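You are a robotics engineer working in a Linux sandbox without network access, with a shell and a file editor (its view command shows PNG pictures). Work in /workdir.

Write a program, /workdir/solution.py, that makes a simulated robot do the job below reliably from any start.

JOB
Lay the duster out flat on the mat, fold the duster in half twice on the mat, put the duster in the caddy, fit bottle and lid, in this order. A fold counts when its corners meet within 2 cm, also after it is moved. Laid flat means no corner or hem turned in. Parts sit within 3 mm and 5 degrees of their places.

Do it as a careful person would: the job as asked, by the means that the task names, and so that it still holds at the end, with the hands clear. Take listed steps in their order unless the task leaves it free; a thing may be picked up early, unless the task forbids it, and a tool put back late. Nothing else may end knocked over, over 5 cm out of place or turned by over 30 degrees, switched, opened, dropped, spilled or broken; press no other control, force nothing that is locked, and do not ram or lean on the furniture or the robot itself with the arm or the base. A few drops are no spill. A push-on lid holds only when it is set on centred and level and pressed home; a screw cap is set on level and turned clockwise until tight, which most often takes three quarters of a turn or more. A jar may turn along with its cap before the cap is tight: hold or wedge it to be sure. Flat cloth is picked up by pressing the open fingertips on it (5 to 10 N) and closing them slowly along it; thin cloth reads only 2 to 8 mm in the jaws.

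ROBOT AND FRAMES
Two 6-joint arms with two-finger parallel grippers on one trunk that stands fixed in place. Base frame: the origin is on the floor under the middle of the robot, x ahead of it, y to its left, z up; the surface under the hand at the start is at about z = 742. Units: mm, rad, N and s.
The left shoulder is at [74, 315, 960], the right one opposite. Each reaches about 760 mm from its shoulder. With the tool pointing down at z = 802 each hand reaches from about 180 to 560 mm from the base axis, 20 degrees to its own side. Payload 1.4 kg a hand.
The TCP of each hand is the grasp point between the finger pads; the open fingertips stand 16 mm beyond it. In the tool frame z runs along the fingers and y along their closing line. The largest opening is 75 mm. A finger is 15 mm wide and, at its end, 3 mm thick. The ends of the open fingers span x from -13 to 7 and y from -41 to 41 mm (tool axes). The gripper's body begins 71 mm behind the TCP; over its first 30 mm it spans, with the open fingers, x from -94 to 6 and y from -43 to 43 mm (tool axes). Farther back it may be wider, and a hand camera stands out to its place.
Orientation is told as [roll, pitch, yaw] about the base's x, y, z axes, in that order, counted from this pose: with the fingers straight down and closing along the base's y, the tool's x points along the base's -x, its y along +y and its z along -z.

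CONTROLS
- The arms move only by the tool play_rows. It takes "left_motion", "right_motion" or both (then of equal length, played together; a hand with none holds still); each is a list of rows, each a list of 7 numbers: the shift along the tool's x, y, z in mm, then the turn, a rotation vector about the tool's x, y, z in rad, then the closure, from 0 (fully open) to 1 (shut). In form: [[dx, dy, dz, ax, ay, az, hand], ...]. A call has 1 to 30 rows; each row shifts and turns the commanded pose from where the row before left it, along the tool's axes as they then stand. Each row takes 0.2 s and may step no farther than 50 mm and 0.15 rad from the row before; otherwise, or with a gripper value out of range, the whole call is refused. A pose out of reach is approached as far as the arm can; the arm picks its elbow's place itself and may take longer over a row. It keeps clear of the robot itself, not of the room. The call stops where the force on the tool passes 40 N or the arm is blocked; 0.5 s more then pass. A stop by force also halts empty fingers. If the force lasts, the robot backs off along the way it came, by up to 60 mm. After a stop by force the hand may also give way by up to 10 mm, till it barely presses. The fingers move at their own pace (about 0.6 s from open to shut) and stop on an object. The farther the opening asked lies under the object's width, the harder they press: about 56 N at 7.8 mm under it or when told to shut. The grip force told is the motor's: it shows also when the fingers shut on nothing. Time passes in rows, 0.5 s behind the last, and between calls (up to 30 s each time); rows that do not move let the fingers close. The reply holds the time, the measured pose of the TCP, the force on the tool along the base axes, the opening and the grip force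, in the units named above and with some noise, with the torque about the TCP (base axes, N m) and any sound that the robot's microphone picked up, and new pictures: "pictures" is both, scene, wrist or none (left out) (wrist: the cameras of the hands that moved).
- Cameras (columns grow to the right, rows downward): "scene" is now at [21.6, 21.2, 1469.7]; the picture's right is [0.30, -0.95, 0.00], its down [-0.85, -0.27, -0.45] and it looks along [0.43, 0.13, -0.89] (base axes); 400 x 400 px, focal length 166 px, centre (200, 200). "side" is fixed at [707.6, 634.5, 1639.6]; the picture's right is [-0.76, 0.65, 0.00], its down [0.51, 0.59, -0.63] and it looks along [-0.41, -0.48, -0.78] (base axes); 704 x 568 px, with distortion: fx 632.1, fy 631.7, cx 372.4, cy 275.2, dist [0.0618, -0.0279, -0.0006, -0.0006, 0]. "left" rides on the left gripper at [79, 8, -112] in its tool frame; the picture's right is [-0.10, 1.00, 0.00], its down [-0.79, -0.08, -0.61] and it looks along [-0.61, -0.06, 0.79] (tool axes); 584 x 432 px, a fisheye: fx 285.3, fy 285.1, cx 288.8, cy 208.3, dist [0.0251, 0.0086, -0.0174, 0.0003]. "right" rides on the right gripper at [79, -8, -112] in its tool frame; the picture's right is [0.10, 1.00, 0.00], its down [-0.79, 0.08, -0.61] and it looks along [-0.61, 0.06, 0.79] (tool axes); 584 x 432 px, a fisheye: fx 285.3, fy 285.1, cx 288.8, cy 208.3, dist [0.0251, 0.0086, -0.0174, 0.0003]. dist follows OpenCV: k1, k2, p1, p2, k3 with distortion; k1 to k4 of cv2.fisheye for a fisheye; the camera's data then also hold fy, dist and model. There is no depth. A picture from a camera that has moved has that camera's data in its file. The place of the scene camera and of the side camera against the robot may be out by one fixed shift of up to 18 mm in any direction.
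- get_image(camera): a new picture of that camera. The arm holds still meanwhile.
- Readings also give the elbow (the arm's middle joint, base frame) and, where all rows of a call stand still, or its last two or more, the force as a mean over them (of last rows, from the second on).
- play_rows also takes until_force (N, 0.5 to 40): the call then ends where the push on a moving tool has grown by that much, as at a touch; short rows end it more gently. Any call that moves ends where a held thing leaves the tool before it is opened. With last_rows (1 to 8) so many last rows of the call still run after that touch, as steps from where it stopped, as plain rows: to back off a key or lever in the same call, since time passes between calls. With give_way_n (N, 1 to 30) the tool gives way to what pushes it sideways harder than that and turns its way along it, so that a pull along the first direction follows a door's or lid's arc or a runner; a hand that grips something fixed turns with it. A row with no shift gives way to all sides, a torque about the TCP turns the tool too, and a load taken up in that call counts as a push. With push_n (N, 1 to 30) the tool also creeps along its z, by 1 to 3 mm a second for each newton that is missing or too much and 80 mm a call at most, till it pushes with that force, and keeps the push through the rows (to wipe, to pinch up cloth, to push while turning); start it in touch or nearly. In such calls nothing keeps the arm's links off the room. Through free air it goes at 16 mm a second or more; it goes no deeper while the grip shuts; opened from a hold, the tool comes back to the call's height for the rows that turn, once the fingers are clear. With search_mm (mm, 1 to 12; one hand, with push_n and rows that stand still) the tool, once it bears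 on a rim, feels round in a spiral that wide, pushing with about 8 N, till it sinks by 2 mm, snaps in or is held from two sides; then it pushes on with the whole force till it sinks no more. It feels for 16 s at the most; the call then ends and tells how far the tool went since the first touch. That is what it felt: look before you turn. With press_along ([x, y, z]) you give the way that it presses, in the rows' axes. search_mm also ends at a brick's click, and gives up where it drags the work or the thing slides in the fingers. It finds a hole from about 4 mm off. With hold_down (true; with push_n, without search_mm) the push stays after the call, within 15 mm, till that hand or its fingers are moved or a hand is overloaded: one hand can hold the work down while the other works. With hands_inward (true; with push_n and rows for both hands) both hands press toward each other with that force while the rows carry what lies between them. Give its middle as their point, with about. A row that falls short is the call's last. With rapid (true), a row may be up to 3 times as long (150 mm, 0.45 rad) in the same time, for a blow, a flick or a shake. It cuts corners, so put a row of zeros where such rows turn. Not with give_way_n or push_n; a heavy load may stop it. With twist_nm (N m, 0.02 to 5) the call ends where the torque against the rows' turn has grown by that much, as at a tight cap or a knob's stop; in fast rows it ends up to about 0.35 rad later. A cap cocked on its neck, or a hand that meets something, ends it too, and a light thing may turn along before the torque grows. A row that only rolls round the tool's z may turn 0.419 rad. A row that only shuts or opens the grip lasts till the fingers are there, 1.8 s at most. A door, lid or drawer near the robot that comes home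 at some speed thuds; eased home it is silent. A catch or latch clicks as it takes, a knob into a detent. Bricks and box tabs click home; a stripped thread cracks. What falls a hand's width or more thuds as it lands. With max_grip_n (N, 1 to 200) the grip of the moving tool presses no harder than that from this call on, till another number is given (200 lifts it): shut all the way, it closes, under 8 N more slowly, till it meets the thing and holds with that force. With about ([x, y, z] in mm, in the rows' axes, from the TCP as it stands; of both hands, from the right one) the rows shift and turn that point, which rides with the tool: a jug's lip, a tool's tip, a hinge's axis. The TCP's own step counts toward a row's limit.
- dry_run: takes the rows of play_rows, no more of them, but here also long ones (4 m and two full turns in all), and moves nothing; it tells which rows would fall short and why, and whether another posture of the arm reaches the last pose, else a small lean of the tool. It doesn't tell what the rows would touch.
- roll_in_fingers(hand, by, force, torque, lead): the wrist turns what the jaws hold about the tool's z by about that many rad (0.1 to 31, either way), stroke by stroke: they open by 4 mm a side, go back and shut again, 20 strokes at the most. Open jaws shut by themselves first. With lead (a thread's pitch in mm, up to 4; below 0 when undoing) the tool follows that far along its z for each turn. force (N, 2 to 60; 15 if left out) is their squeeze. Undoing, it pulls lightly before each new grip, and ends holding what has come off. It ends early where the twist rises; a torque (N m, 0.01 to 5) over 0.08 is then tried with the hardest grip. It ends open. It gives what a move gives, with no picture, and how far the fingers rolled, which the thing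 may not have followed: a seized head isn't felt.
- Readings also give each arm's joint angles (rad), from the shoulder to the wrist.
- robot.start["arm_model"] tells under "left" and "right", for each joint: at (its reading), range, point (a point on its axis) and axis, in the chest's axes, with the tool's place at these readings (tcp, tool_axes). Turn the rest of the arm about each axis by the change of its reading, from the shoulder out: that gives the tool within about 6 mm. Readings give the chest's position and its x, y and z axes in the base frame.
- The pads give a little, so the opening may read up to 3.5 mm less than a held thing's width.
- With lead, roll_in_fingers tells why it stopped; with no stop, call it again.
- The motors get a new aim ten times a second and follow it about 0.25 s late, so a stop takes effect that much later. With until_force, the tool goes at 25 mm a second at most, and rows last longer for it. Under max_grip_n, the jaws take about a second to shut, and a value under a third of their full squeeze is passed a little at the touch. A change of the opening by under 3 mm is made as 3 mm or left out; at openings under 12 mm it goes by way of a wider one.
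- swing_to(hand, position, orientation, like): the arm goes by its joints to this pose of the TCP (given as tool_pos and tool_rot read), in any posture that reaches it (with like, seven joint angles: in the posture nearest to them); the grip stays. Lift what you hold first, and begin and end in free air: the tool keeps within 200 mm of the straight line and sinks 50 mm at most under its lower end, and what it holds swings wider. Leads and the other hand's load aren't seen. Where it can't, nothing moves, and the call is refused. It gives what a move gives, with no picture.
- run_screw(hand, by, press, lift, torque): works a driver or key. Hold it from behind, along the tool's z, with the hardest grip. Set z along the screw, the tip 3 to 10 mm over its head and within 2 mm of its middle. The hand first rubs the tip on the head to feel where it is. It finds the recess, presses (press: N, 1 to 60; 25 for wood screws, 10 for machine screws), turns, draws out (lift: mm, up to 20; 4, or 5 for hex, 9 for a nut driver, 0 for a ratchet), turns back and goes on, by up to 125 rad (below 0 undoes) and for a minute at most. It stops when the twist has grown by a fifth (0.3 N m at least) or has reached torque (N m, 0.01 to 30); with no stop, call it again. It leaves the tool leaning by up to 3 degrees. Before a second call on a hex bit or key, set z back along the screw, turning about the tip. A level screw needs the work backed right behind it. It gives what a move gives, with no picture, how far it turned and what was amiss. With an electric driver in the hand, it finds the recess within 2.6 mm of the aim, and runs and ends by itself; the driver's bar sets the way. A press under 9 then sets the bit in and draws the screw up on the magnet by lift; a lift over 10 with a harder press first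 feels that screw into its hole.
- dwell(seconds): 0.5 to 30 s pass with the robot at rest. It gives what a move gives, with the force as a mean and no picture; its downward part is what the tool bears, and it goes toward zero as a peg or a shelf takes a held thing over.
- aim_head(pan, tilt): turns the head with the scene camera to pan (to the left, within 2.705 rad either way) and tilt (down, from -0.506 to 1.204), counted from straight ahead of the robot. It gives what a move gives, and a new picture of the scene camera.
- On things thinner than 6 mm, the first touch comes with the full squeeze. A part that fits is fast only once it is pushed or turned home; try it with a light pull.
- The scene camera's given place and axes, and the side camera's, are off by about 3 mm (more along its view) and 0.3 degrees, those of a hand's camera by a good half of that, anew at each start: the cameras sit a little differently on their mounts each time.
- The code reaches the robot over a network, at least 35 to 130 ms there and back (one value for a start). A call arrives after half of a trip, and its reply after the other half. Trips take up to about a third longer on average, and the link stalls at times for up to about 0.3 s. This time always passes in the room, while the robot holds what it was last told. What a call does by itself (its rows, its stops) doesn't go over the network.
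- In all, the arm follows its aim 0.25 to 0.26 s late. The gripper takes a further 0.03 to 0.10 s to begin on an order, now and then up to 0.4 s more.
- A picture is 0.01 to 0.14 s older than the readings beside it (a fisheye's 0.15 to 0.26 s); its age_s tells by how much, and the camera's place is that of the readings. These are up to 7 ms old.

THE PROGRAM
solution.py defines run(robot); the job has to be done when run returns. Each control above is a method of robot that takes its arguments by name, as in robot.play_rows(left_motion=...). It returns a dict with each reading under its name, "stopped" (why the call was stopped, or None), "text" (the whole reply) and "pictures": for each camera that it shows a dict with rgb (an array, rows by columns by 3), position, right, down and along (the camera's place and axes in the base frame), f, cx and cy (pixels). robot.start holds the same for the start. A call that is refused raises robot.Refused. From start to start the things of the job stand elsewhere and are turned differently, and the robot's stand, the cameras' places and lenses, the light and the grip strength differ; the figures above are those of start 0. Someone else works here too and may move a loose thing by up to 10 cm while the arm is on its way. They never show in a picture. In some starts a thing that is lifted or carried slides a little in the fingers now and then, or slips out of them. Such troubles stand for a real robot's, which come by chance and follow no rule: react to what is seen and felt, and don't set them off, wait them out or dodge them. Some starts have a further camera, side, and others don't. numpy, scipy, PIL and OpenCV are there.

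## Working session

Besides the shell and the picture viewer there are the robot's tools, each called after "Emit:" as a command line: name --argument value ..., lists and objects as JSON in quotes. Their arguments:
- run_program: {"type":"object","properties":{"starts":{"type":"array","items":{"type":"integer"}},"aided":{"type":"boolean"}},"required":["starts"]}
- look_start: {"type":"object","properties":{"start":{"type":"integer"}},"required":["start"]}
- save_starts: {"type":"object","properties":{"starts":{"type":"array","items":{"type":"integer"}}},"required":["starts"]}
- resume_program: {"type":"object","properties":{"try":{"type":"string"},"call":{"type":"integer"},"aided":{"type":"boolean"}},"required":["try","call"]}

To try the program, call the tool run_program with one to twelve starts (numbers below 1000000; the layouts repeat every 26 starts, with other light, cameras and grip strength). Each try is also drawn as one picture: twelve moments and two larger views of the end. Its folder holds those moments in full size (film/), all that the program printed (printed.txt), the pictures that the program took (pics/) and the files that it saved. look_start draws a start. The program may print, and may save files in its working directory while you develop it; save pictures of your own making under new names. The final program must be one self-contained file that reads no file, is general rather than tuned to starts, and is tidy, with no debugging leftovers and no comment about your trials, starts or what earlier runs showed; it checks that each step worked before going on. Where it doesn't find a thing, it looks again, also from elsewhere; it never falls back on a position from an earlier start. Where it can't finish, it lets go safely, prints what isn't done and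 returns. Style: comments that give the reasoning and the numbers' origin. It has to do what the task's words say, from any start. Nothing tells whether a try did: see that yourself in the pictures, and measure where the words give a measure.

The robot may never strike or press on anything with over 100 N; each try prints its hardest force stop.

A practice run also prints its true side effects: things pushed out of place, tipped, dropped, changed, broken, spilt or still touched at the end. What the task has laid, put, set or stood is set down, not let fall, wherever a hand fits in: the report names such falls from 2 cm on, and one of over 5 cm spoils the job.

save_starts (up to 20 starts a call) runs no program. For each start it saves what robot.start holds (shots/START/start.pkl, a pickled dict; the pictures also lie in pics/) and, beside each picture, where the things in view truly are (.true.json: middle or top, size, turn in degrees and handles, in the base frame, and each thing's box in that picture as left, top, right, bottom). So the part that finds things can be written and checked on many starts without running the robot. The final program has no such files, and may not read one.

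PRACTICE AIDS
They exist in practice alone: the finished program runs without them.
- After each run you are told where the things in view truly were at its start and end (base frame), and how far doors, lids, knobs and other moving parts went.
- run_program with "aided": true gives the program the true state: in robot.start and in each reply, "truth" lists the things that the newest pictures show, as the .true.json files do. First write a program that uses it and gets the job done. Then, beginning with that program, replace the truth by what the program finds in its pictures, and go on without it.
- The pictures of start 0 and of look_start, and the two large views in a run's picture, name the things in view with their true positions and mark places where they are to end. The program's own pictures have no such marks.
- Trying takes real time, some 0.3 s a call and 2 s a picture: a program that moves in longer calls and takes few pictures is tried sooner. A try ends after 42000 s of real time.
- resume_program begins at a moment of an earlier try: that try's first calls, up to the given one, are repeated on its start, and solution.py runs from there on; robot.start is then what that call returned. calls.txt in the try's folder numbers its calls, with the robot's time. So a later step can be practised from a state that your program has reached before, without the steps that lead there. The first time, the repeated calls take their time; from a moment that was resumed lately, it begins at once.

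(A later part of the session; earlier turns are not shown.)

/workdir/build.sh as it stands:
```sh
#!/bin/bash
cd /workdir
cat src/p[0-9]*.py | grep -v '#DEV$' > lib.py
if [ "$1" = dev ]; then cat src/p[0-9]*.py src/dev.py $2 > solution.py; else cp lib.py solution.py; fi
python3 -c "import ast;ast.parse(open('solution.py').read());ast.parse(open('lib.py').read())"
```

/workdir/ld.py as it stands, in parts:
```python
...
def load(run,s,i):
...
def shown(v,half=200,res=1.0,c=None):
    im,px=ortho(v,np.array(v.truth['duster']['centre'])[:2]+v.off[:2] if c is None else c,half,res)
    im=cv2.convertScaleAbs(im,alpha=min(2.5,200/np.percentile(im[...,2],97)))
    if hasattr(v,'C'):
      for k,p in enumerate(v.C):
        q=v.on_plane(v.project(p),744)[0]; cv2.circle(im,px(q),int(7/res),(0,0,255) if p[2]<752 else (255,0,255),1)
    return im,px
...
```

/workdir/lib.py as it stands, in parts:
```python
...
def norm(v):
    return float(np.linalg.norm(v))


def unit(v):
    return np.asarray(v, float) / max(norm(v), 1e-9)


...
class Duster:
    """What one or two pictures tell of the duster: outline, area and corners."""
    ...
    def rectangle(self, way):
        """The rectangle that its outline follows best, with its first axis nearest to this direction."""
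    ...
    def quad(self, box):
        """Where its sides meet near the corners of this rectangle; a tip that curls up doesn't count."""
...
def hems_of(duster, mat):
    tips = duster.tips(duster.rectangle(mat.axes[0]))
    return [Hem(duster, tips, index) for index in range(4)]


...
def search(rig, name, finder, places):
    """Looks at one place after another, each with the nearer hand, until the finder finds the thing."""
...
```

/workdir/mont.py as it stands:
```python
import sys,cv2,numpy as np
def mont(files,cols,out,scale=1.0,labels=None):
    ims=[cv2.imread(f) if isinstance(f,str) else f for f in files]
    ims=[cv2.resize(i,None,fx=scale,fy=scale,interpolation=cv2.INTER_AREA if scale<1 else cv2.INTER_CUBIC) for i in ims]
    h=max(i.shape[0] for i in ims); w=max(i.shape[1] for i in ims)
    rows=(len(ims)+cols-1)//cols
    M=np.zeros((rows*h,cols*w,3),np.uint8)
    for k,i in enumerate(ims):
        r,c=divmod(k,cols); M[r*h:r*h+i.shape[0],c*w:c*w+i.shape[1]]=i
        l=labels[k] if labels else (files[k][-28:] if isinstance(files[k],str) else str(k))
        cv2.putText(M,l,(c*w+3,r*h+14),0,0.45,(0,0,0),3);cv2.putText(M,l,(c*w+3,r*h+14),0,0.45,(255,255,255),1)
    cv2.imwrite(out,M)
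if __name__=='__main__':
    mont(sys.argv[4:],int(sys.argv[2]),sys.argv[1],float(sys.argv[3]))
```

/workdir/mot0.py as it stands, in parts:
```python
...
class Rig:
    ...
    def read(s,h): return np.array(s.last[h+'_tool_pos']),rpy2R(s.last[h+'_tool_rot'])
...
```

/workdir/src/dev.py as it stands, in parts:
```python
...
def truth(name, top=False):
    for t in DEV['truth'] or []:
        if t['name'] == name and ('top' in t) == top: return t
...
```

```bash
cd /workdir; cat src/p04_looking.py; cat ld.py; sed -n 1,60p src/p01_geometry.py
```

```text
# ----------------------------------------------------------------------------
# Looking
# ----------------------------------------------------------------------------

def scene_view(rig, target):
    """A picture from the head, turned to the target."""
    pan = np.clip(heading(target), -2.7, 2.7)
    tilt = np.clip(np.arctan2(1470 - MAT_Z, norm(target[:2]) - 20), 0, 1.2)   # the head is at z = 1470
    return View(rig.take(rig.robot.aim_head(pan=float(pan), tilt=float(tilt)))["pictures"]["scene"])


def find_mat(view):
    """The mat in a picture from the head, or None."""
    for part in blobs(view.blue(), 300):
        points = view.on_plane(np.argwhere(part)[:, ::-1], MAT_Z)[:, :2]
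        centre, size, angle = cv2.minAreaRect(points.astype(np.float32))
        if np.abs(np.array(size) / (2 * MAT_HALF) - 1).max() > 0.15:
            continue
        border = view.on_plane(mat_border(view), MAT_Z)
        first = np.r_[centre, wrap(np.radians(angle), np.pi / 2)]
        border = border[np.abs(Square(first[:2], first[2], MAT_HALF).outside(border)) < 25]
        if len(border) > 60:
            fit = least_squares(lambda x: Square(x[:2], x[2], MAT_HALF).outside(border), first,
                                loss="soft_l1", f_scale=3, x_scale=[1, 1, 0.005]).x
            return Square(fit[:2], fit[2], MAT_HALF)
    return None


def viewpoint(rig, hand, points, distance, unlike=(), divide=None, wish=-UP):
    """A pose from which the hand's camera sees these points past its shut fingers, looking about along `wish`.

    With `divide`, the arm keeps to its own side of that y, for the other's sake."""
    offset, mount = hand_camera(hand)
    points, now = np.reshape(points, (-1, 3)), rig.angles(hand)
    centre, best = points.mean(0), (np.inf, None)
    home, rng = bearing(hand, centre), rig.chance
    for _ in range(5000):
        rot = turn(rng.uniform(-0.2, 1.0) * at(along(home - np.pi / 2), 0)) @ \
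            facing(home + rng.uniform(-2.0, 2.0), rng.uniform(-0.7, 0.3))
        sight = rot @ mount @ unit([rng.uniform(-0.6, 0.6), rng.uniform(-0.5, -0.1), 1])
        eye = centre - sight * distance * rng.uniform(0.85, 1.2)
        p = eye - rot @ offset
        if sight @ wish < 0.7 or (p + TIP * rot[:, 2])[2] < MAT_Z + 55 or not reaches(hand, p, rot):
            continue
        c = (points - eye) @ rot @ mount
        radius = np.hypot(c[:, 0], c[:, 1]) + 1e-9
        uv = (289, 208) + 285 * c[:, :2] * (np.arctan2(radius, c[:, 2]) / radius)[:, None]
        seen = (uv[:, 1] > 12) & (np.hypot(*(uv - (289, 208)).T) < 275) & ~behind_gripper(uv, 0)
        q = inverse(hand, p, rot)[0]
        cost = 8 * (1 - seen.mean()) + 3 * (1 - sight @ wish) + abs(norm(eye - centre) / distance - 1)
        cost += 0.1 * np.abs(q - now).max() + sum(max(0.0, 1.5 - norm(eye - v.p) / 100) for v in unlike)
        if cost >= best[0]:
            continue
        shape = balls(hand, q)
        if divide is None:
            apart = gap(shape, balls(OTHER[hand], rig.angles(OTHER[hand])))
        else:
            apart = 2 * (SIDE[hand] * (shape[:, 1] - divide) - shape[:, 3]).min()
        if apart > 30 and rig.room_gap(hand, q) > 20:
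            best = cost, (p, rot)
    if best[1] is None:
        raise Failed("the %s hand finds no place to look from" % hand)
    return best[1]


def park(rig, hands, still=0):
    goals = {hand: rest_stance(hand) for hand in hands
             if norm(rig.arms[hand].goal[0] - rest_stance(hand).pose(hand)[0]) > 1}
    if goals:
        rig.swing(goals, still)


def look_at(rig, hands, points, distance, unlike=(), wish=-UP):
    """Moves these empty hands to good viewpoints and takes a picture with each."""
    divide = float(np.clip(np.mean(points, axis=0)[1], -20, 80)) if len(hands) == 2 else None
    poses = {hand: viewpoint(rig, hand, points, distance, unlike, divide, wish) for hand in hands}
    for hand in hands:
        rig.arms[hand].closure = 1.0
    rig.swing(poses, still=3)
    return [rig.look(hand) for hand in hands]


def spread_over(square, z, count=5):
    grid = np.linspace(-1, 1, count)
    return np.array([at(square.place(square.half * np.array([a, b])), z) for a in grid for b in grid])


def leaflet_boxes(mat, foot):
    """The leaflet stands 50 mm or more behind the job's things; it is 265 mm high and leans back by 30 degrees."""
    return {"leaflet up to %d" % top: (Square(mat.place((foot + behind + 500, 0)), mat.yaw, 500), top)
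            for behind, top in ((40, 780.0), (64, 830.0), (92, 1010.0))}


def calibrate(rig):
    """Finds the mat, then lets each hand see it from several sides until its pictures hold no surprise."""
    park(rig, SIDE, still=1)
    for target in ((430, 50), (430, 300), (430, -250), (700, 0)):
        rig.mat = find_mat(scene_view(rig, np.array(target, float)))
        if rig.mat is not None:
            break
    else:
        raise Failed("the mat was not found")
    # Until the things are found, the hands keep above the tallest of them, the bottle.
    rig.room = {"things": (Square(rig.mat.centre, 0, 2000), 846.0), **leaflet_boxes(rig.mat, MAT_HALF)}
    seen, agreed = [], dict.fromkeys(SIDE, 0)
    for _ in range(6):
        seen = seen[-4:] + look_at(rig, SIDE, spread_over(rig.mat, MAT_Z), 430, unlike=seen)
        for hand, view in zip(SIDE, seen[-2:]):
            if view.support < 100 or (agreed[hand] and norm(view.surprise[:3]) > 16):
                rig.arms[hand].calibration, agreed[hand] = Calibration(hand), 0
            else:
                agreed[hand] += 1
        if min(agreed.values()) >= 2:
            break
    else:
        raise Failed("the hands do not see the mat's edges")
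    # The head's camera may be out by 18 mm. That now shows as a shift of both arms'
    # bases; moving the mat instead keeps the sums about reach right.
    shift = np.mean([arm.calibration.mean[24:26] for arm in rig.arms.values()], axis=0)
    rig.mat.centre -= shift
    for arm in rig.arms.values():
        arm.calibration.mean[24:26] -= shift
        arm.goal = arm.pose()
import pickle,glob,cv2,numpy as np
from lib import *
from mont import mont
def load(run,s,i):
    d=glob.glob(f'runs/{run}_start{s}')[0]
    if i<0: i+=len(glob.glob(d+'/views/*.png'))
    im=cv2.imread(f'{d}/views/{i:03d}.png')
    if im is None: return None
    dd,label,tr,calls,mat=pickle.load(open(f'{d}/views/{i:03d}.pkl','rb'))
    v=object.__new__(View); v.__dict__.update(dd); v.rgb=im[:,:,::-1].copy()
    v.smooth=cv2.GaussianBlur(v.rgb.astype(np.float32),(0,0),0.7); v.share=v.smooth/(v.smooth.sum(2,keepdims=True)+20)
    if hasattr(v,'covered'): v.covered=np.unpackbits(v.covered).reshape(v.rgb.shape[:2])>0
    v.label=label; v.mat=Square(mat['centre'],mat['yaw'],mat['half']) if mat else None; v.truth={}
    for t in tr or []: v.truth[t['name']+('T' if 'top' in t else '')]=t
    if 'matT' in v.truth and mat:
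        v.off=at(v.mat.centre-np.array(v.truth['matT']['top'][:2]),0); v.C=np.array(v.truth['duster']['own_corners'])+v.off
    return v
def ortho(v,c,half=200,res=1.0,z=744):
    g=np.arange(half,-half,-res); X,Y=np.meshgrid(c[0]+g,c[1]+g,indexing='ij')
    uv=v.project(np.c_[X.ravel(),Y.ravel(),np.full(X.size,z)]).reshape(*X.shape,2).astype(np.float32)
    return cv2.remap(v.rgb[:,:,::-1].copy(),uv[...,0],uv[...,1],cv2.INTER_CUBIC), lambda p:(int(round((c[1]+half-p[1])/res)),int(round((c[0]+half-p[0])/res)))
def shown(v,half=200,res=1.0,c=None):
    im,px=ortho(v,np.array(v.truth['duster']['centre'])[:2]+v.off[:2] if c is None else c,half,res)
    im=cv2.convertScaleAbs(im,alpha=min(2.5,200/np.percentile(im[...,2],97)))
    if hasattr(v,'C'):
      for k,p in enumerate(v.C):
        q=v.on_plane(v.project(p),744)[0]; cv2.circle(im,px(q),int(7/res),(0,0,255) if p[2]<752 else (255,0,255),1)
    return im,px
def cover(v):
    if not hasattr(v,'covered'):
        uv=np.stack(np.meshgrid(np.arange(584),np.arange(432)),-1); v.covered=behind_gripper(uv,v.width)
    return v
import re
from itertools import permutations, product

import cv2
import numpy as np
from scipy import ndimage
from scipy.optimize import least_squares, lsq_linear
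from scipy.spatial.transform import Rotation

# ----------------------------------------------------------------------------
# Geometry and kinematics (mm, rad)
# ----------------------------------------------------------------------------

MAT_Z = 742.0       # top of the mat, from the task
TABLE_Z = 740.0     # the mat is 2 mm thick
MAT_HALF = 210.0    # the mat is 420 mm square
TIP = 16.0          # the fingertips stand this far beyond the TCP
OPENING = 75.0
UP = np.array([0.0, 0.0, 1.0])
FINGERS_DOWN = np.diag([-1.0, 1.0, -1.0])   # tool axes at roll = pitch = yaw = 0
SIDE = {"left": 1, "right": -1}
OTHER = {"left": "right", "right": "left"}

# Joint ranges of robot.start["arm_model"] (its third joint is locked and left
# out), less a margin for the friction lead that is added to every command.
JOINT_MIN = np.array([-2.50, -1.45, 0.60, -1.49, 0.10, -2.025])   # the elbow is straight at 0.24
JOINT_MAX = np.array([2.50, 2.00, 2.95, 1.49, 3.04, 2.025])
SPARE, MARGIN = 14.0, 0.07      # of reach and of each joint's range, as the true arm differs by some mm and degrees


class Failed(Exception):
    """A step cannot be finished; the text says why."""


class Knocked(Failed):
    """The robot stopped a move because the arm met something or lost its load."""


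def turn(vector):
    return cv2.Rodrigues(np.array(vector, float))[0]


def turn_vector(matrix):
    return Rotation.from_matrix(matrix).as_rotvec()


def norm(v):
    return float(np.linalg.norm(v))


def unit(v):
    return np.asarray(v, float) / max(norm(v), 1e-9)


def heading(v):
    return float(np.arctan2(v[1], v[0]))


def along(angle):
    return np.array([np.cos(angle), np.sin(angle)])
```

```bash
cd /workdir; ./build.sh; cat > t95.py <<'EOF'
import sys,re,glob
from ld import *
rows=[]
for d in sorted(glob.glob('runs/04[6-9]_start*')+glob.glob('runs/050_start*')):
    run,s=d.split('/')[1].split('_start')
    try: L=open(d+'/dev.txt').read().split('\n')
    except: continue
    last=[]
    for k,l in enumerate(L):
        m=re.match(r'\[\d+ \d+s\] view (\d+)',l)
        if m: last=(last+[int(m[1])])[-2:]
        m=re.match(r'\[\d+ (\d+)s\] ROUND \d+ spread ([\d.]+)',l)
        if m and float(m[2])>0.95:
            vs=[load(run,s,i) for i in last]
            if not hasattr(vs[-1],'C'): continue
            du=Duster(vs,vs[0].mat.centre); box=du.rectangle(vs[0].mat.axes[0]); q=du.quad(box)
            miss=np.array([np.linalg.norm(du.border-c,axis=1).min() for c in q])
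            C=vs[-1].C; idx=[np.linalg.norm(C[:,:2]-c,axis=1).argmin() for c in q]
            toff=np.array([np.linalg.norm(C[i,:2]-c) for i,c in zip(idx,q)])
            hems=hems_of(du,vs[0].mat)
            j=toff.argmax()
            acc=any('SKEW' in x for x in L[k:k+6])
            print(run,s,last[-1],'spread %.3f'%du.spread,'open',vs[-1].truth['duster']['lies_open'],'miss',miss.round().astype(int),'toff',toff.round().astype(int),'z',(C[idx,2]-742).round().astype(int),'top',round(vs[-1].truth['duster']['top_z']-742),'lack %.0f bulge %.0f'%(max(h.lack for h in hems),max(h.bulge for h in hems)),'ACC' if acc else '')
EOF
python3 t95.py > /tmp/t95.txt; wc -l /tmp/t95.txt; grep ACC /tmp/t95.txt | cut -c1-150; echo; grep -v ACC /tmp/t95.txt | awk '{print}' | python3 -c "
import sys,re
for l in sys.stdin:
    m=re.search(r'miss \[([^\]]*)\] toff \[([^\]]*)\]',l)
    if max(map(int,m[1].split()))>7 or max(map(int,m[2].split()))>12: print(l.strip()[:150])"
```

```text
112 /tmp/t95.txt
050 74 49 spread 0.997 open 1.0 miss [2 4 1 4] toff [2 2 1 4] z [1 1 5 4] top 9 lack 5 bulge 5 ACC
050 75 54 spread 0.985 open 1.0 miss [ 2 10  2  2] toff [ 3 13  3  4] z [3 1 1 1] top 12 lack 14 bulge 10 ACC
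050 77 42 spread 0.995 open 1.0 miss [3 4 3 2] toff [4 2 2 2] z [1 1 1 1] top 7 lack 7 bulge 4 ACC
050 78 29 spread 0.985 open 0.99 miss [7 2 3 1] toff [5 1 1 2] z [12  4  1  3] top 12 lack 13 bulge 7 ACC
050 78 72 spread 0.982 open 0.98 miss [2 2 4 1] toff [1 3 4 3] z [1 1 9 4] top 12 lack 8 bulge 6 ACC
050 79 27 spread 1.003 open 1.0 miss [1 1 3 2] toff [3 2 1 1] z [4 6 1 3] top 6 lack 5 bulge 3 ACC
050 80 25 spread 0.984 open 0.99 miss [1 3 1 4] toff [3 1 1 3] z [3 2 6 1] top 6 lack 7 bulge 4 ACC
050 80 73 spread 0.993 open 1.0 miss [1 2 4 2] toff [2 1 3 2] z [5 8 1 1] top 11 lack 9 bulge 5 ACC
050 81 41 spread 0.976 open 0.99 miss [4 2 3 1] toff [4 1 3 4] z [1 2 2 1] top 10 lack 7 bulge 4 ACC
050 82 32 spread 0.986 open 1.0 miss [2 4 4 1] toff [2 3 1 3] z [1 1 1 5] top 6 lack 9 bulge 5 ACC
050 84 29 spread 0.991 open 0.99 miss [1 2 6 3] toff [ 3  3 10  4] z [ 5  1 14  1] top 14 lack 7 bulge 5 ACC
050 85 40 spread 1.002 open 0.99 miss [2 4 1 2] toff [4 0 2 1] z [2 1 3 1] top 7 lack 4 bulge 4 ACC

047 66 83 spread 0.973 open 0.98 miss [ 3 15  5  2] toff [ 1 21  9  5] z [ 1 18 16  2] top 18 lack 22 bulge 17
047 66 85 spread 0.974 open 0.98 miss [ 3 13  8  0] toff [ 2 21  8  5] z [ 1 18 16  1] top 18 lack 28 bulge 14
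047 67 21 spread 0.984 open 0.99 miss [10  1  4  0] toff [13  2  0  4] z [1 1 1 2] top 13 lack 13 bulge 10
047 67 71 spread 0.963 open 0.99 miss [4 3 9 2] toff [1 6 9 2] z [1 7 1 2] top 16 lack 12 bulge 13
047 68 25 spread 0.979 open 0.99 miss [ 1 12  3  1] toff [ 3 14  1  4] z [ 5 10 11  1] top 11 lack 21 bulge 12
047 68 68 spread 0.979 open 0.97 miss [ 4  2 12  2] toff [ 2  2 18  8] z [ 1  3 11 12] top 12 lack 17 bulge 12
047 69 70 spread 0.966 open 0.96 miss [ 0  4 10  4] toff [ 1  4 12  2] z [ 7  3 20  1] top 20 lack 18 bulge 12
047 69 76 spread 0.969 open 0.98 miss [ 1  3 13  2] toff [ 1  2 13  3] z [ 8  3 20  1] top 20 lack 24 bulge 14
047 70 80 spread 0.966 open 0.97 miss [ 2  0 10  4] toff [ 4  6 13  2] z [ 1  5 14  2] top 14 lack 21 bulge 9
047 70 82 spread 0.984 open 0.99 miss [ 3  4 10  2] toff [ 4  0 10  1] z [ 1  1 15  2] top 15 lack 20 bulge 11
047 70 88 spread 0.962 open 0.96 miss [ 1  3 11  2] toff [ 3  2 12  1] z [ 1  1 15  2] top 15 lack 22 bulge 11
050 75 32 spread 0.970 open 0.99 miss [4 9 3 2] toff [ 3 12  4  3] z [3 1 1 1] top 12 lack 21 bulge 8
050 75 34 spread 0.982 open 0.99 miss [ 4 10  2  2] toff [ 2 13  3  2] z [3 1 1 1] top 12 lack 13 bulge 8
050 75 38 spread 0.989 open 1.0 miss [3 9 2 3] toff [ 1 13  3  2] z [3 1 1 1] top 12 lack 13 bulge 12
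050 75 44 spread 0.956 open 0.97 miss [ 1 10  4  4] toff [7 9 2 7] z [3 1 1 1] top 13 lack 24 bulge 10
050 75 46 spread 0.983 open 1.0 miss [1 9 2 3] toff [ 3 11  2  5] z [3 1 1 1] top 12 lack 14 bulge 10
050 75 48 spread 0.966 open 0.97 miss [ 1 11  3  4] toff [ 4 11  3  6] z [3 1 1 1] top 12 lack 18 bulge 9
050 75 50 spread 0.969 open 0.97 miss [1 6 1 3] toff [ 3 13  3  4] z [3 1 1 1] top 11 lack 10 bulge 11
050 75 52 spread 0.979 open 0.99 miss [1 8 2 2] toff [2 7 3 6] z [3 1 1 1] top 11 lack 20 bulge 8
050 76 53 spread 0.964 open 0.98 miss [ 1  6  5 13] toff [ 3  3  5 21] z [ 1  9 15 19] top 19 lack 25 bulge 15
050 76 61 spread 0.979 open 0.99 miss [ 1  6  7 14] toff [ 3  6  7 21] z [ 1  7 16 19] top 19 lack 26 bulge 16
050 76 63 spread 0.974 open 0.99 miss [1 6 7 9] toff [ 6  6  8 20] z [ 1  8 17 19] top 19 lack 18 bulge 7
050 78 23 spread 0.956 open 0.96 miss [15  3  4  2] toff [13  1  1  3] z [-1  4  1  3] top 16 lack 21 bulge 14
050 78 25 spread 0.959 open 0.96 miss [8 2 4 3] toff [8 2 0 5] z [-1  4  1  2] top 16 lack 23 bulge 10
050 78 62 spread 0.977 open 0.98 miss [4 7 7 1] toff [ 2  3 13  3] z [ 1  1 18  5] top 18 lack 18 bulge 8
050 78 64 spread 0.967 open 0.98 miss [ 6  2 11  3] toff [ 1  3 10  2] z [ 1  1 12  4] top 12 lack 16 bulge 15
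050 79 83 spread 0.972 open 0.97 miss [1 0 4 7] toff [ 2  3  3 20] z [1 2 1 1] top 13 lack 15 bulge 11
050 79 87 spread 0.973 open 0.98 miss [ 1  1  2 14] toff [ 3  4  3 26] z [1 2 1 1] top 11 lack 25 bulge 18
050 80 65 spread 0.959 open 0.96 miss [0 7 9 2] toff [ 3 14  5  2] z [ 4 26  1  1] top 26 lack 36 bulge 10
050 83 39 spread 0.964 open 0.97 miss [ 5  4  7 12] toff [ 4  2  2 17] z [1 1 1 1] top 11 lack 35 bulge 13
050 83 41 spread 0.980 open 0.99 miss [4 4 3 8] toff [1 1 1 8] z [1 1 1 1] top 11 lack 16 bulge 9
050 83 53 spread 0.959 open 0.97 miss [ 3 10  3  4] toff [ 4 14  1  5] z [1 1 1 3] top 16 lack 18 bulge 9
050 83 55 spread 0.969 open 0.98 miss [ 3 12  4  4] toff [ 3 12  4  3] z [1 1 1 3] top 13 lack 17 bulge 12
050 83 65 spread 0.977 open 0.98 miss [ 2 12  4  3] toff [ 2 12  2  5] z [1 1 1 3] top 12 lack 19 bulge 13
050 83 67 spread 0.993 open 1.0 miss [ 1 12  3  3] toff [ 3 15  2  7] z [1 1 1 5] top 13 lack 17 bulge 12
050 85 24 spread 0.966 open 0.97 miss [3 4 5 2] toff [17  1  4  1] z [ 1  1 13  1] top 15 lack 19 bulge 11
050 85 26 spread 0.960 open 0.95 miss [4 3 3 3] toff [14  1  2  3] z [ 1  1 10  1] top 15 lack 25 bulge 8
050 85 28 spread 0.963 open 0.97 miss [4 3 4 4] toff [17  1  3  3] z [ 1  1 10  1] top 13 lack 20 bulge 6
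```

```bash
cd /workdir; cat > t96.py <<'EOF'
import sys
from ld import *
ims=[]
for spec in sys.argv[1:]:
    run,s,i=spec.split('/'); i=int(i)
    vs=[load(run,s,j) for j in (i-1,i)]
    du=Duster(vs,vs[0].mat.centre); box=du.rectangle(vs[0].mat.axes[0]); q=du.quad(box)
    C=vs[-1].C; idx=[np.linalg.norm(C[:,:2]-c,axis=1).argmin() for c in q]
    toff=np.array([np.linalg.norm(C[i,:2]-c) for i,c in zip(idx,q)]); c=q[toff.argmax()]
    c=c+25*unit(du.centre-c)
    for v in vs:
        im,px=shown(v,60,0.5,c); cv2.putText(im,spec,(3,14),0,0.5,(255,255,255),1); ims.append(im)
rows=[np.hstack(ims[k:k+6]+[ims[0]*0]*(6-len(ims[k:k+6]))) for k in range(0,len(ims),6)]
cv2.imwrite('v/a.png',np.vstack(rows))
EOF
python3 t96.py 050/75/54 050/83/67 050/79/87 050/76/63 047/70/82 050/85/28 047/67/21 050/84/29 047/68/68
```

```text
(no output)
```

View /workdir/v/a.png

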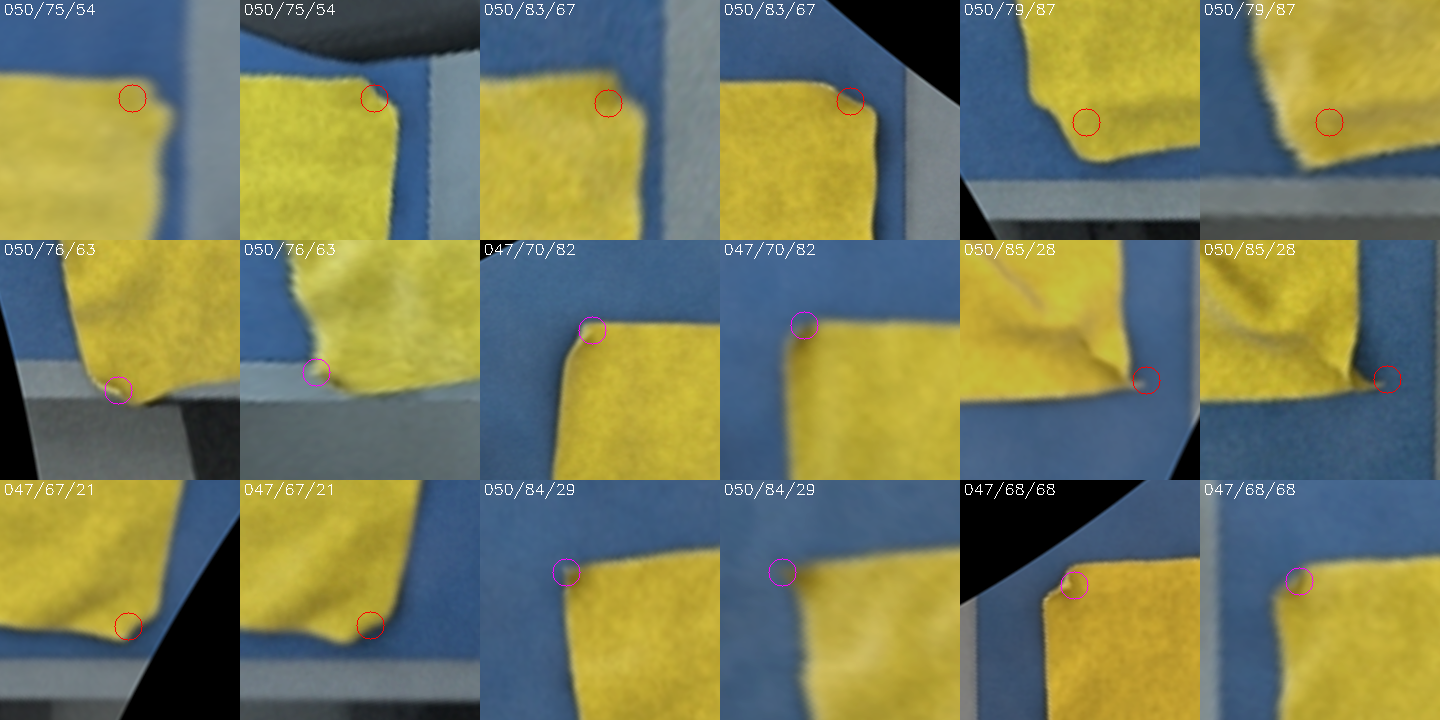

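```bash
cd /workdir; for r in 050_start75 050_start83 050_start76 047_start70; do echo == $r; grep -E "IRON|ROUND|lay way|view [0-9]+ look_at right" runs/$r/dev.txt | awk '/view/{v=$0; next} /ROUND/{sub(/.*\] view /,"",v); sub(/look_at.*\] \[\[/,"[[",v); print substr($0,1,42), v; next} {print substr($0,1,150)}' | tail -24; done
```

```text
== 050_start75
[146 337s] IRON [ 363.8 -126.2] [ 637.3 -103.5] lack 20.55 bulge 8.28 slack 16.90 outward 16.28 aside [0. 0.] insets (11, 55)
[160 368s] ROUND 6 spread 0.95 true 0.96 t 30 [[355, -153, 745], [330, 139, 743], [619, 165, 743], [638, -112, 743]] 0.96
[160 368s] IRON [619.1 160.1] [337.4 137.1] lack 12.42 bulge 3.56 slack 11.53 outward 11.56 aside [-0. -0.] insets (11, 55)
[174 395s] ROUND 7 spread 0.97 true 0.99 t 32 [[348, -138, 745], [306, 153, 743], [600, 189, 743], [625, -95, 743]] 0.99
[174 395s] IRON [ 351.9 -134.2] [ 624.4 -102.3] lack 20.67 bulge 5.06 slack 6.85 outward 8.69 aside [0. 0.] insets (55, 55)
[188 427s] ROUND 8 spread 0.98 true 0.99 t 34 [[349, -149, 745], [312, 141, 743], [603, 177, 743], [633, -106, 743]] 0.99
[188 427s] IRON [ 632.4 -113.4] [604.  172.6] lack 7.68 bulge 8.23 slack 10.29 outward 16.23 aside [-0.  0.] insets (11, 11)
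[202 451s] ROUND 9 spread 0.98 true 0.99 t 36 [[369, -148, 744], [336, 142, 743], [629, 172, 743], [653, -114, 743]] 0.99
[202 451s] IRON [344.  138.9] [ 373.6 -145.1] lack 9.54 bulge 5.33 slack 11.11 outward 13.33 aside [-0.3  2.8] insets (11, 11)
[216 475s] ROUND 10 spread 0.99 true 1.00  38 [[358, -147, 745], [326, 146, 743], [621, 173, 743], [645, -111, 743]] 1.00
[228 496s] lay way -1 start 225.00 end -141.67 twist -0.11 width 262.77 overhang [45.6 47.1] cost 0.00
[236 517s] ROUND 11 spread 0.89 true 0.90  42 [[284, -117, 744], [290, 160, 743], [584, 154, 743], [555, -131, 743]] 0.90
[236 517s] IRON [299.6 160. ] [ 288.5 -113.8] lack 21.02 bulge 26.27 slack 20.78 outward 0.51 aside [-0. -0.] insets (11, 11)
[250 544s] ROUND 12 spread 0.96 true 0.97  44 [[278, -126, 745], [288, 169, 743], [584, 154, 743], [555, -131, 743]] 0.97
[250 544s] IRON [ 282.1 -121.6] [ 553.3 -133.6] lack 23.54 bulge 10.17 slack 7.01 outward 10.69 aside [13.6 -0.6] insets (11, 55)
[264 572s] ROUND 13 spread 0.98 true 1.00  46 [[305, -155, 745], [301, 138, 743], [595, 143, 743], [593, -143, 743]] 1.00
[264 572s] IRON [ 590.2 -150.3] [594.7 140.3] lack 4.30 bulge 9.62 slack 11.20 outward 17.62 aside [0.1 3.9] insets (11, 11)
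[278 598s] ROUND 14 spread 0.97 true 0.97  48 [[327, -143, 745], [323, 145, 743], [620, 156, 743], [610, -130, 743]] 0.97
[278 598s] IRON [ 330.9 -139.2] [ 608.3 -134.6] lack 17.60 bulge 5.82 slack 10.58 outward 3.56 aside [0. 0.] insets (55, 11)
[292 628s] ROUND 15 spread 0.97 true 0.97  50 [[314, -146, 745], [324, 146, 743], [617, 145, 743], [600, -139, 743]] 0.97
[292 628s] IRON [617.3 141.8] [331.9 144.6] lack 9.53 bulge 3.34 slack 8.92 outward 11.34 aside [-0.  0.] insets (11, 55)
[306 656s] ROUND 16 spread 0.98 true 0.99  52 [[315, -132, 745], [312, 162, 743], [609, 164, 743], [597, -126, 743]] 0.99
[306 656s] IRON [ 595.2 -129.7] [609.6 159.3] lack 5.62 bulge 7.77 slack 12.19 outward 15.77 aside [0. 0.] insets (11, 11)
[320 682s] ROUND 17 spread 0.99 true 1.00  54 [[326, -125, 745], [343, 167, 743], [638, 153, 743], [613, -133, 743]] 1.00
== 050_start83
[227 530s] IRON [507.1 -46. ] [536.8 233.6] lack 13.82 bulge 5.94 slack 19.68 outward 13.94 aside [0.4 3.7] insets (11, 11)
[241 556s] ROUND 10 spread 0.98 true 0.99  41 [[563, 241, 743], [523, -49, 743], [235, -11, 743], [277, 267, 743]] 0.99
[253 579s] lay way 1 start -179.12 end 140.28 twist 0.14 width 261.38 overhang [45.9 49.5] cost 0.20
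[261 600s] ROUND 11 spread 0.79 true 0.81  45 [[527, 266, 743], [509, -9, 743], [283, -25, 743], [283, 259, 743]] 0.81
[261 600s] IRON [515.6 -15.3] [523.8 262.5] lack 17.09 bulge 4.10 slack 60.25 outward 50.01 aside [0. 0.] insets (11, 55)
[275 630s] ROUND 12 spread 0.91 true 0.91  47 [[577, 274, 743], [558, 3, 743], [312, -38, 743], [295, 245, 743]] 0.91
[275 630s] IRON [313.6 -36.9] [568.6  -7.6] lack 38.36 bulge 9.90 slack 14.32 outward 7.85 aside [-10.6  -1.2] insets (11, 11)
[289 658s] ROUND 13 spread 0.92 true 0.93  49 [[575, 265, 743], [564, -4, 743], [312, -54, 743], [291, 235, 743]] 0.93
[289 658s] IRON [572.7 260.5] [296.  239.3] lack 17.50 cost inf
[289 658s] IRON [296.  239.3] [313.2 -51.3] lack 3.89 bulge 8.18 slack 26.84 outward 16.18 aside [-0.3  4.5] insets (11, 11)
[303 690s] ROUND 14 spread 0.95 true 0.96  51 [[570, 262, 743], [564, -5, 743], [292, -48, 743], [277, 246, 744]] 0.96
[303 690s] IRON [293.  -45.7] [556.4 -23.8] lack 30.66 bulge 4.36 slack 8.02 outward 0.00 aside [0. 0.] insets (11, 11)
[317 717s] ROUND 15 spread 0.96 true 0.97  53 [[570, 262, 743], [579, -9, 743], [294, -48, 743], [277, 245, 745]] 0.97
[317 717s] IRON [572.2 -19.1] [567.1 257.9] lack 18.04 bulge 8.56 slack 11.25 outward 0.83 aside [-0.  0.] insets (11, 55)
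[331 743s] ROUND 16 spread 0.97 true 0.98  55 [[565, 269, 743], [582, -13, 743], [296, -46, 743], [277, 244, 745]] 0.98
[343 768s] lay way -1 start 225.00 end -114.12 twist -0.05 width 257.74 overhang [46.9 44.7] cost 0.00
[351 789s] ROUND 17 spread 0.87 true 0.88  59 [[505, 265, 743], [501, -17, 743], [255, -30, 743], [213, 251, 743]] 0.88
[351 789s] IRON [219.4 251.9] [255.8 -27.8] lack 12.93 bulge 11.26 slack 32.92 outward 33.68 aside [ 0. -0.] insets (11, 11)
[368 826s] ROUND 18 spread 0.95 true 0.96  63 [[501, 268, 743], [501, -17, 743], [238, -43, 743], [205, 249, 746]] 0.96
[368 826s] IRON [238.8 -39. ] [496.2 -18.1] lack 36.68 bulge 8.50 slack 9.59 outward 5.56 aside [0. 0.] insets (11, 11)
[384 856s] ROUND 19 spread 0.98 true 0.98  65 [[504, 251, 743], [507, -31, 743], [222, -59, 743], [216, 235, 745]] 0.98
[384 856s] IRON [499.4 -39.9] [501.4 246.1] lack 9.06 bulge 12.88 slack 16.04 outward 20.88 aside [0. 0.] insets (11, 11)
[398 882s] ROUND 20 spread 0.99 true 1.00  67 [[534, 252, 743], [525, -32, 743], [241, -51, 743], [238, 241, 747]] 1.00
[398 882s] IRON [242.5 -49.4] [520.4 -42.9] lack 17.03 bulge 2.79 slack 3.91 outward 0.00 aside [0. 0.] insets (11, 11)
== 050_start76
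[158 362s] lay way 1 start -281.95 end 87.00 twist -0.18 width 331.04 overhang [20. 20.] cost 0.00
[177 402s] lay way -1 start 225.00 end -168.00 twist 0.45 width 198.89 overhang [20. 20.] cost 0.00
[185 424s] ROUND 4 spread 0.34 true 0.38 t 30 [[289, -104, 747], [522, -102, 769], [289, -89, 743], [326, 116, 743]] 0.38
[197 448s] lay way -1 start 225.00 end -150.30 twist 0.01 width 178.65 overhang [29.3 46.1] cost 0.00
[205 472s] ROUND 5 spread 0.37 true 0.39 t 34 [[292, -55, 753], [532, -62, 770], [328, -50, 743], [317, 134, 743]] 0.39
[235 537s] lay way 1 start -281.95 end 87.00 twist -0.13 width 277.21 overhang [20. 20.] cost 0.45
[243 555s] ROUND 6 spread 0.41 true 0.44 t 39 [[416, 78, 760], [549, -83, 746], [472, -9, 743], [604, 146, 743]] 0.44
[272 618s] lay way 1 start -281.95 end 87.00 twist -0.55 width 302.11 overhang [20. 20.] cost 0.20
[280 637s] ROUND 7 spread 0.48 true 0.50 t 44 [[498, 177, 757], [405, 29, 763], [527, -185, 741], [434, 13, 755]] 0.50
[301 670s] lay way -1 start 225.00 end -159.19 twist -0.44 width 199.51 overhang [41.9 15.7] cost 0.00
[309 692s] ROUND 8 spread 0.85 true 0.86 t 49 [[564, 157, 758], [304, 91, 769], [307, -165, 743], [554, -122, 754]] 0.86
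[309 692s] IRON [308.9  99.8] [ 311.5 -163.4] lack 31.72 bulge 14.86 slack 40.43 outward 21.19 aside [-0.3 30.7] insets (11, 11)
[323 718s] ROUND 9 spread 0.95 true 0.97 t 51 [[551, 166, 758], [280, 136, 761], [278, -143, 743], [554, -113, 754]] 0.97
[323 718s] IRON [ 557.6 -110.4] [553.  160.3] lack 24.33 bulge 6.91 slack 21.71 outward 23.25 aside [-0.  0.] insets (11, 11)
[337 744s] ROUND 10 spread 0.96 true 0.98  53 [[577, 170, 757], [307, 142, 761], [294, -131, 743], [585, -113, 751]] 0.98
[337 744s] IRON [579.  169.9] [309.4 154.3] lack 24.91 bulge 6.39 slack 12.86 outward 14.39 aside [-0. -0.] insets (11, 100)
[351 776s] ROUND 11 spread 0.94 true 0.95  55 [[556, 201, 757], [298, 155, 761], [295, -118, 743], [580, -84, 752]] 0.95
[351 776s] IRON [559.3 196. ] [302.  168.3] lack 36.27 bulge 10.16 slack 13.02 outward 18.16 aside [-0. -0.] insets (11, 55)
[368 815s] ROUND 12 spread 0.95 true 0.96  59 [[521, 239, 758], [264, 168, 761], [299, -103, 743], [577, -38, 752]] 0.96
[368 815s] IRON [302.5 -98.6] [578.3 -35.3] lack 12.04 bulge 6.12 slack 14.67 outward 14.12 aside [0. 0.] insets (11, 11)
[382 842s] ROUND 13 spread 0.98 true 0.99  61 [[533, 226, 758], [271, 163, 761], [301, -114, 743], [586, -52, 749]] 0.99
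[382 842s] IRON [272.1 176.8] [ 305.7 -111.6] lack 4.62 bulge 16.00 slack 16.31 outward 0.00 aside [ 0. -0.] insets (11, 11)
[396 868s] ROUND 14 spread 0.97 true 0.99  63 [[533, 225, 759], [267, 169, 761], [296, -111, 743], [580, -53, 750]] 0.99
[407 892s] lay way 1 start -281.95 end 65.01 twist 1.39 width 258.84 overhang [39.1 44.8] cost 0.00
== 047_start70
[92 200s] IRON [330.  118.3] [ 339.  -164.3] lack 12.24 bulge 4.93 slack 5.35 outward 12.93 aside [ 0. -0.] cost 0.00
[102 220s] ROUND 4 spread 0.97 true 0.97 t 21 [[622, 137, 743], [627, -149, 756], [334, -173, 743], [329, 121, 743]] 0.97
[202 410s] ROUND 5 spread 0.19 true 0.22 t 53 [[466, 25, 746], [421, -75, 743], [355, -146, 743], [343, -54, 748]] 0.22
[232 475s] lay way 1 start -270.84 end 87.00 twist 0.17 width 214.06 overhang [20. 20.] cost 1.00
[240 497s] ROUND 6 spread 0.38 true 0.38 t 58 [[381, -4, 753], [490, -83, 743], [436, -85, 758], [566, 103, 743]] 0.38
[270 566s] lay way -1 start 225.00 end -168.00 twist 0.33 width 326.38 overhang [20. 20.] cost 0.20
[289 605s] lay way 1 start -270.84 end 87.00 twist 0.35 width 256.48 overhang [20. 20.] cost 0.42
[297 624s] ROUND 7 spread 0.53 true 0.55 t 65 [[522, -158, 744], [425, -77, 755], [337, 130, 743], [592, 116, 743]] 0.55
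[309 651s] lay way 1 start -270.84 end 61.32 twist 0.19 width 250.63 overhang [43.8 47.6] cost 0.00
[317 674s] ROUND 8 spread 0.54 true 0.57 t 69 [[564, -148, 743], [400, -76, 749], [318, 127, 743], [577, 102, 743]] 0.57
[348 743s] lay way 1 start -270.84 end 87.00 twist 0.75 width 333.57 overhang [20. 20.] cost 0.00
[368 786s] lay way -1 start 225.00 end -168.00 twist 0.48 width 261.09 overhang [20. 20.] cost 0.04
[376 807s] ROUND 9 spread 0.84 true 0.84 t 76 [[310, 145, 743], [256, -129, 741], [549, -155, 747], [543, 118, 756]] 0.84
[376 807s] IRON [301.8 143.7] [ 249.9 -126.9] lack 19.54 bulge 30.32 slack 30.91 outward 0.00 aside [-0. -0.] cost 0.00
[386 828s] ROUND 10 spread 0.88 true 0.87  78 [[292, 151, 744], [256, -131, 741], [549, -155, 747], [543, 118, 756]] 0.87
[386 828s] IRON [537.3 121.3] [283.8 152.1] lack 39.63 bulge 10.09 slack 18.71 outward 18.09 aside [ 8.3 -1. ] cost 0.48
[396 850s] ROUND 11 spread 0.97 true 0.97  80 [[278, 166, 744], [274, -122, 743], [567, -138, 747], [567, 140, 756]] 0.97
[396 850s] IRON [ 558.8 -130. ] [560.4 144.2] lack 20.79 bulge 4.50 slack 4.33 outward 12.50 aside [0. 0.] cost 0.32
[406 872s] ROUND 12 spread 0.98 true 0.99  82 [[291, 169, 744], [282, -121, 743], [577, -135, 743], [579, 145, 757]] 0.99
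[419 896s] lay way -1 start 225.00 end -140.84 twist 0.02 width 262.44 overhang [46.3 48. ] cost 0.00
[431 920s] ROUND 13 spread 0.89 true 0.89  86 [[290, 146, 744], [284, -131, 743], [555, -162, 743], [575, 116, 757]] 0.89
[431 920s] IRON [282.8 146.4] [ 278.8 -127. ] lack 21.60 bulge 26.65 slack 17.02 outward 1.54 aside [-0. -0.] cost 0.00
[441 941s] ROUND 14 spread 0.96 true 0.96  88 [[289, 158, 744], [279, -139, 743], [555, -162, 743], [575, 116, 757]] 0.96
[441 941s] IRON [ 272.8 -135. ] [ 544.5 -156.4] lack 22.46 bulge 2.76 slack 10.94 outward 10.76 aside [11.7 -0.9] cost 0.72
```

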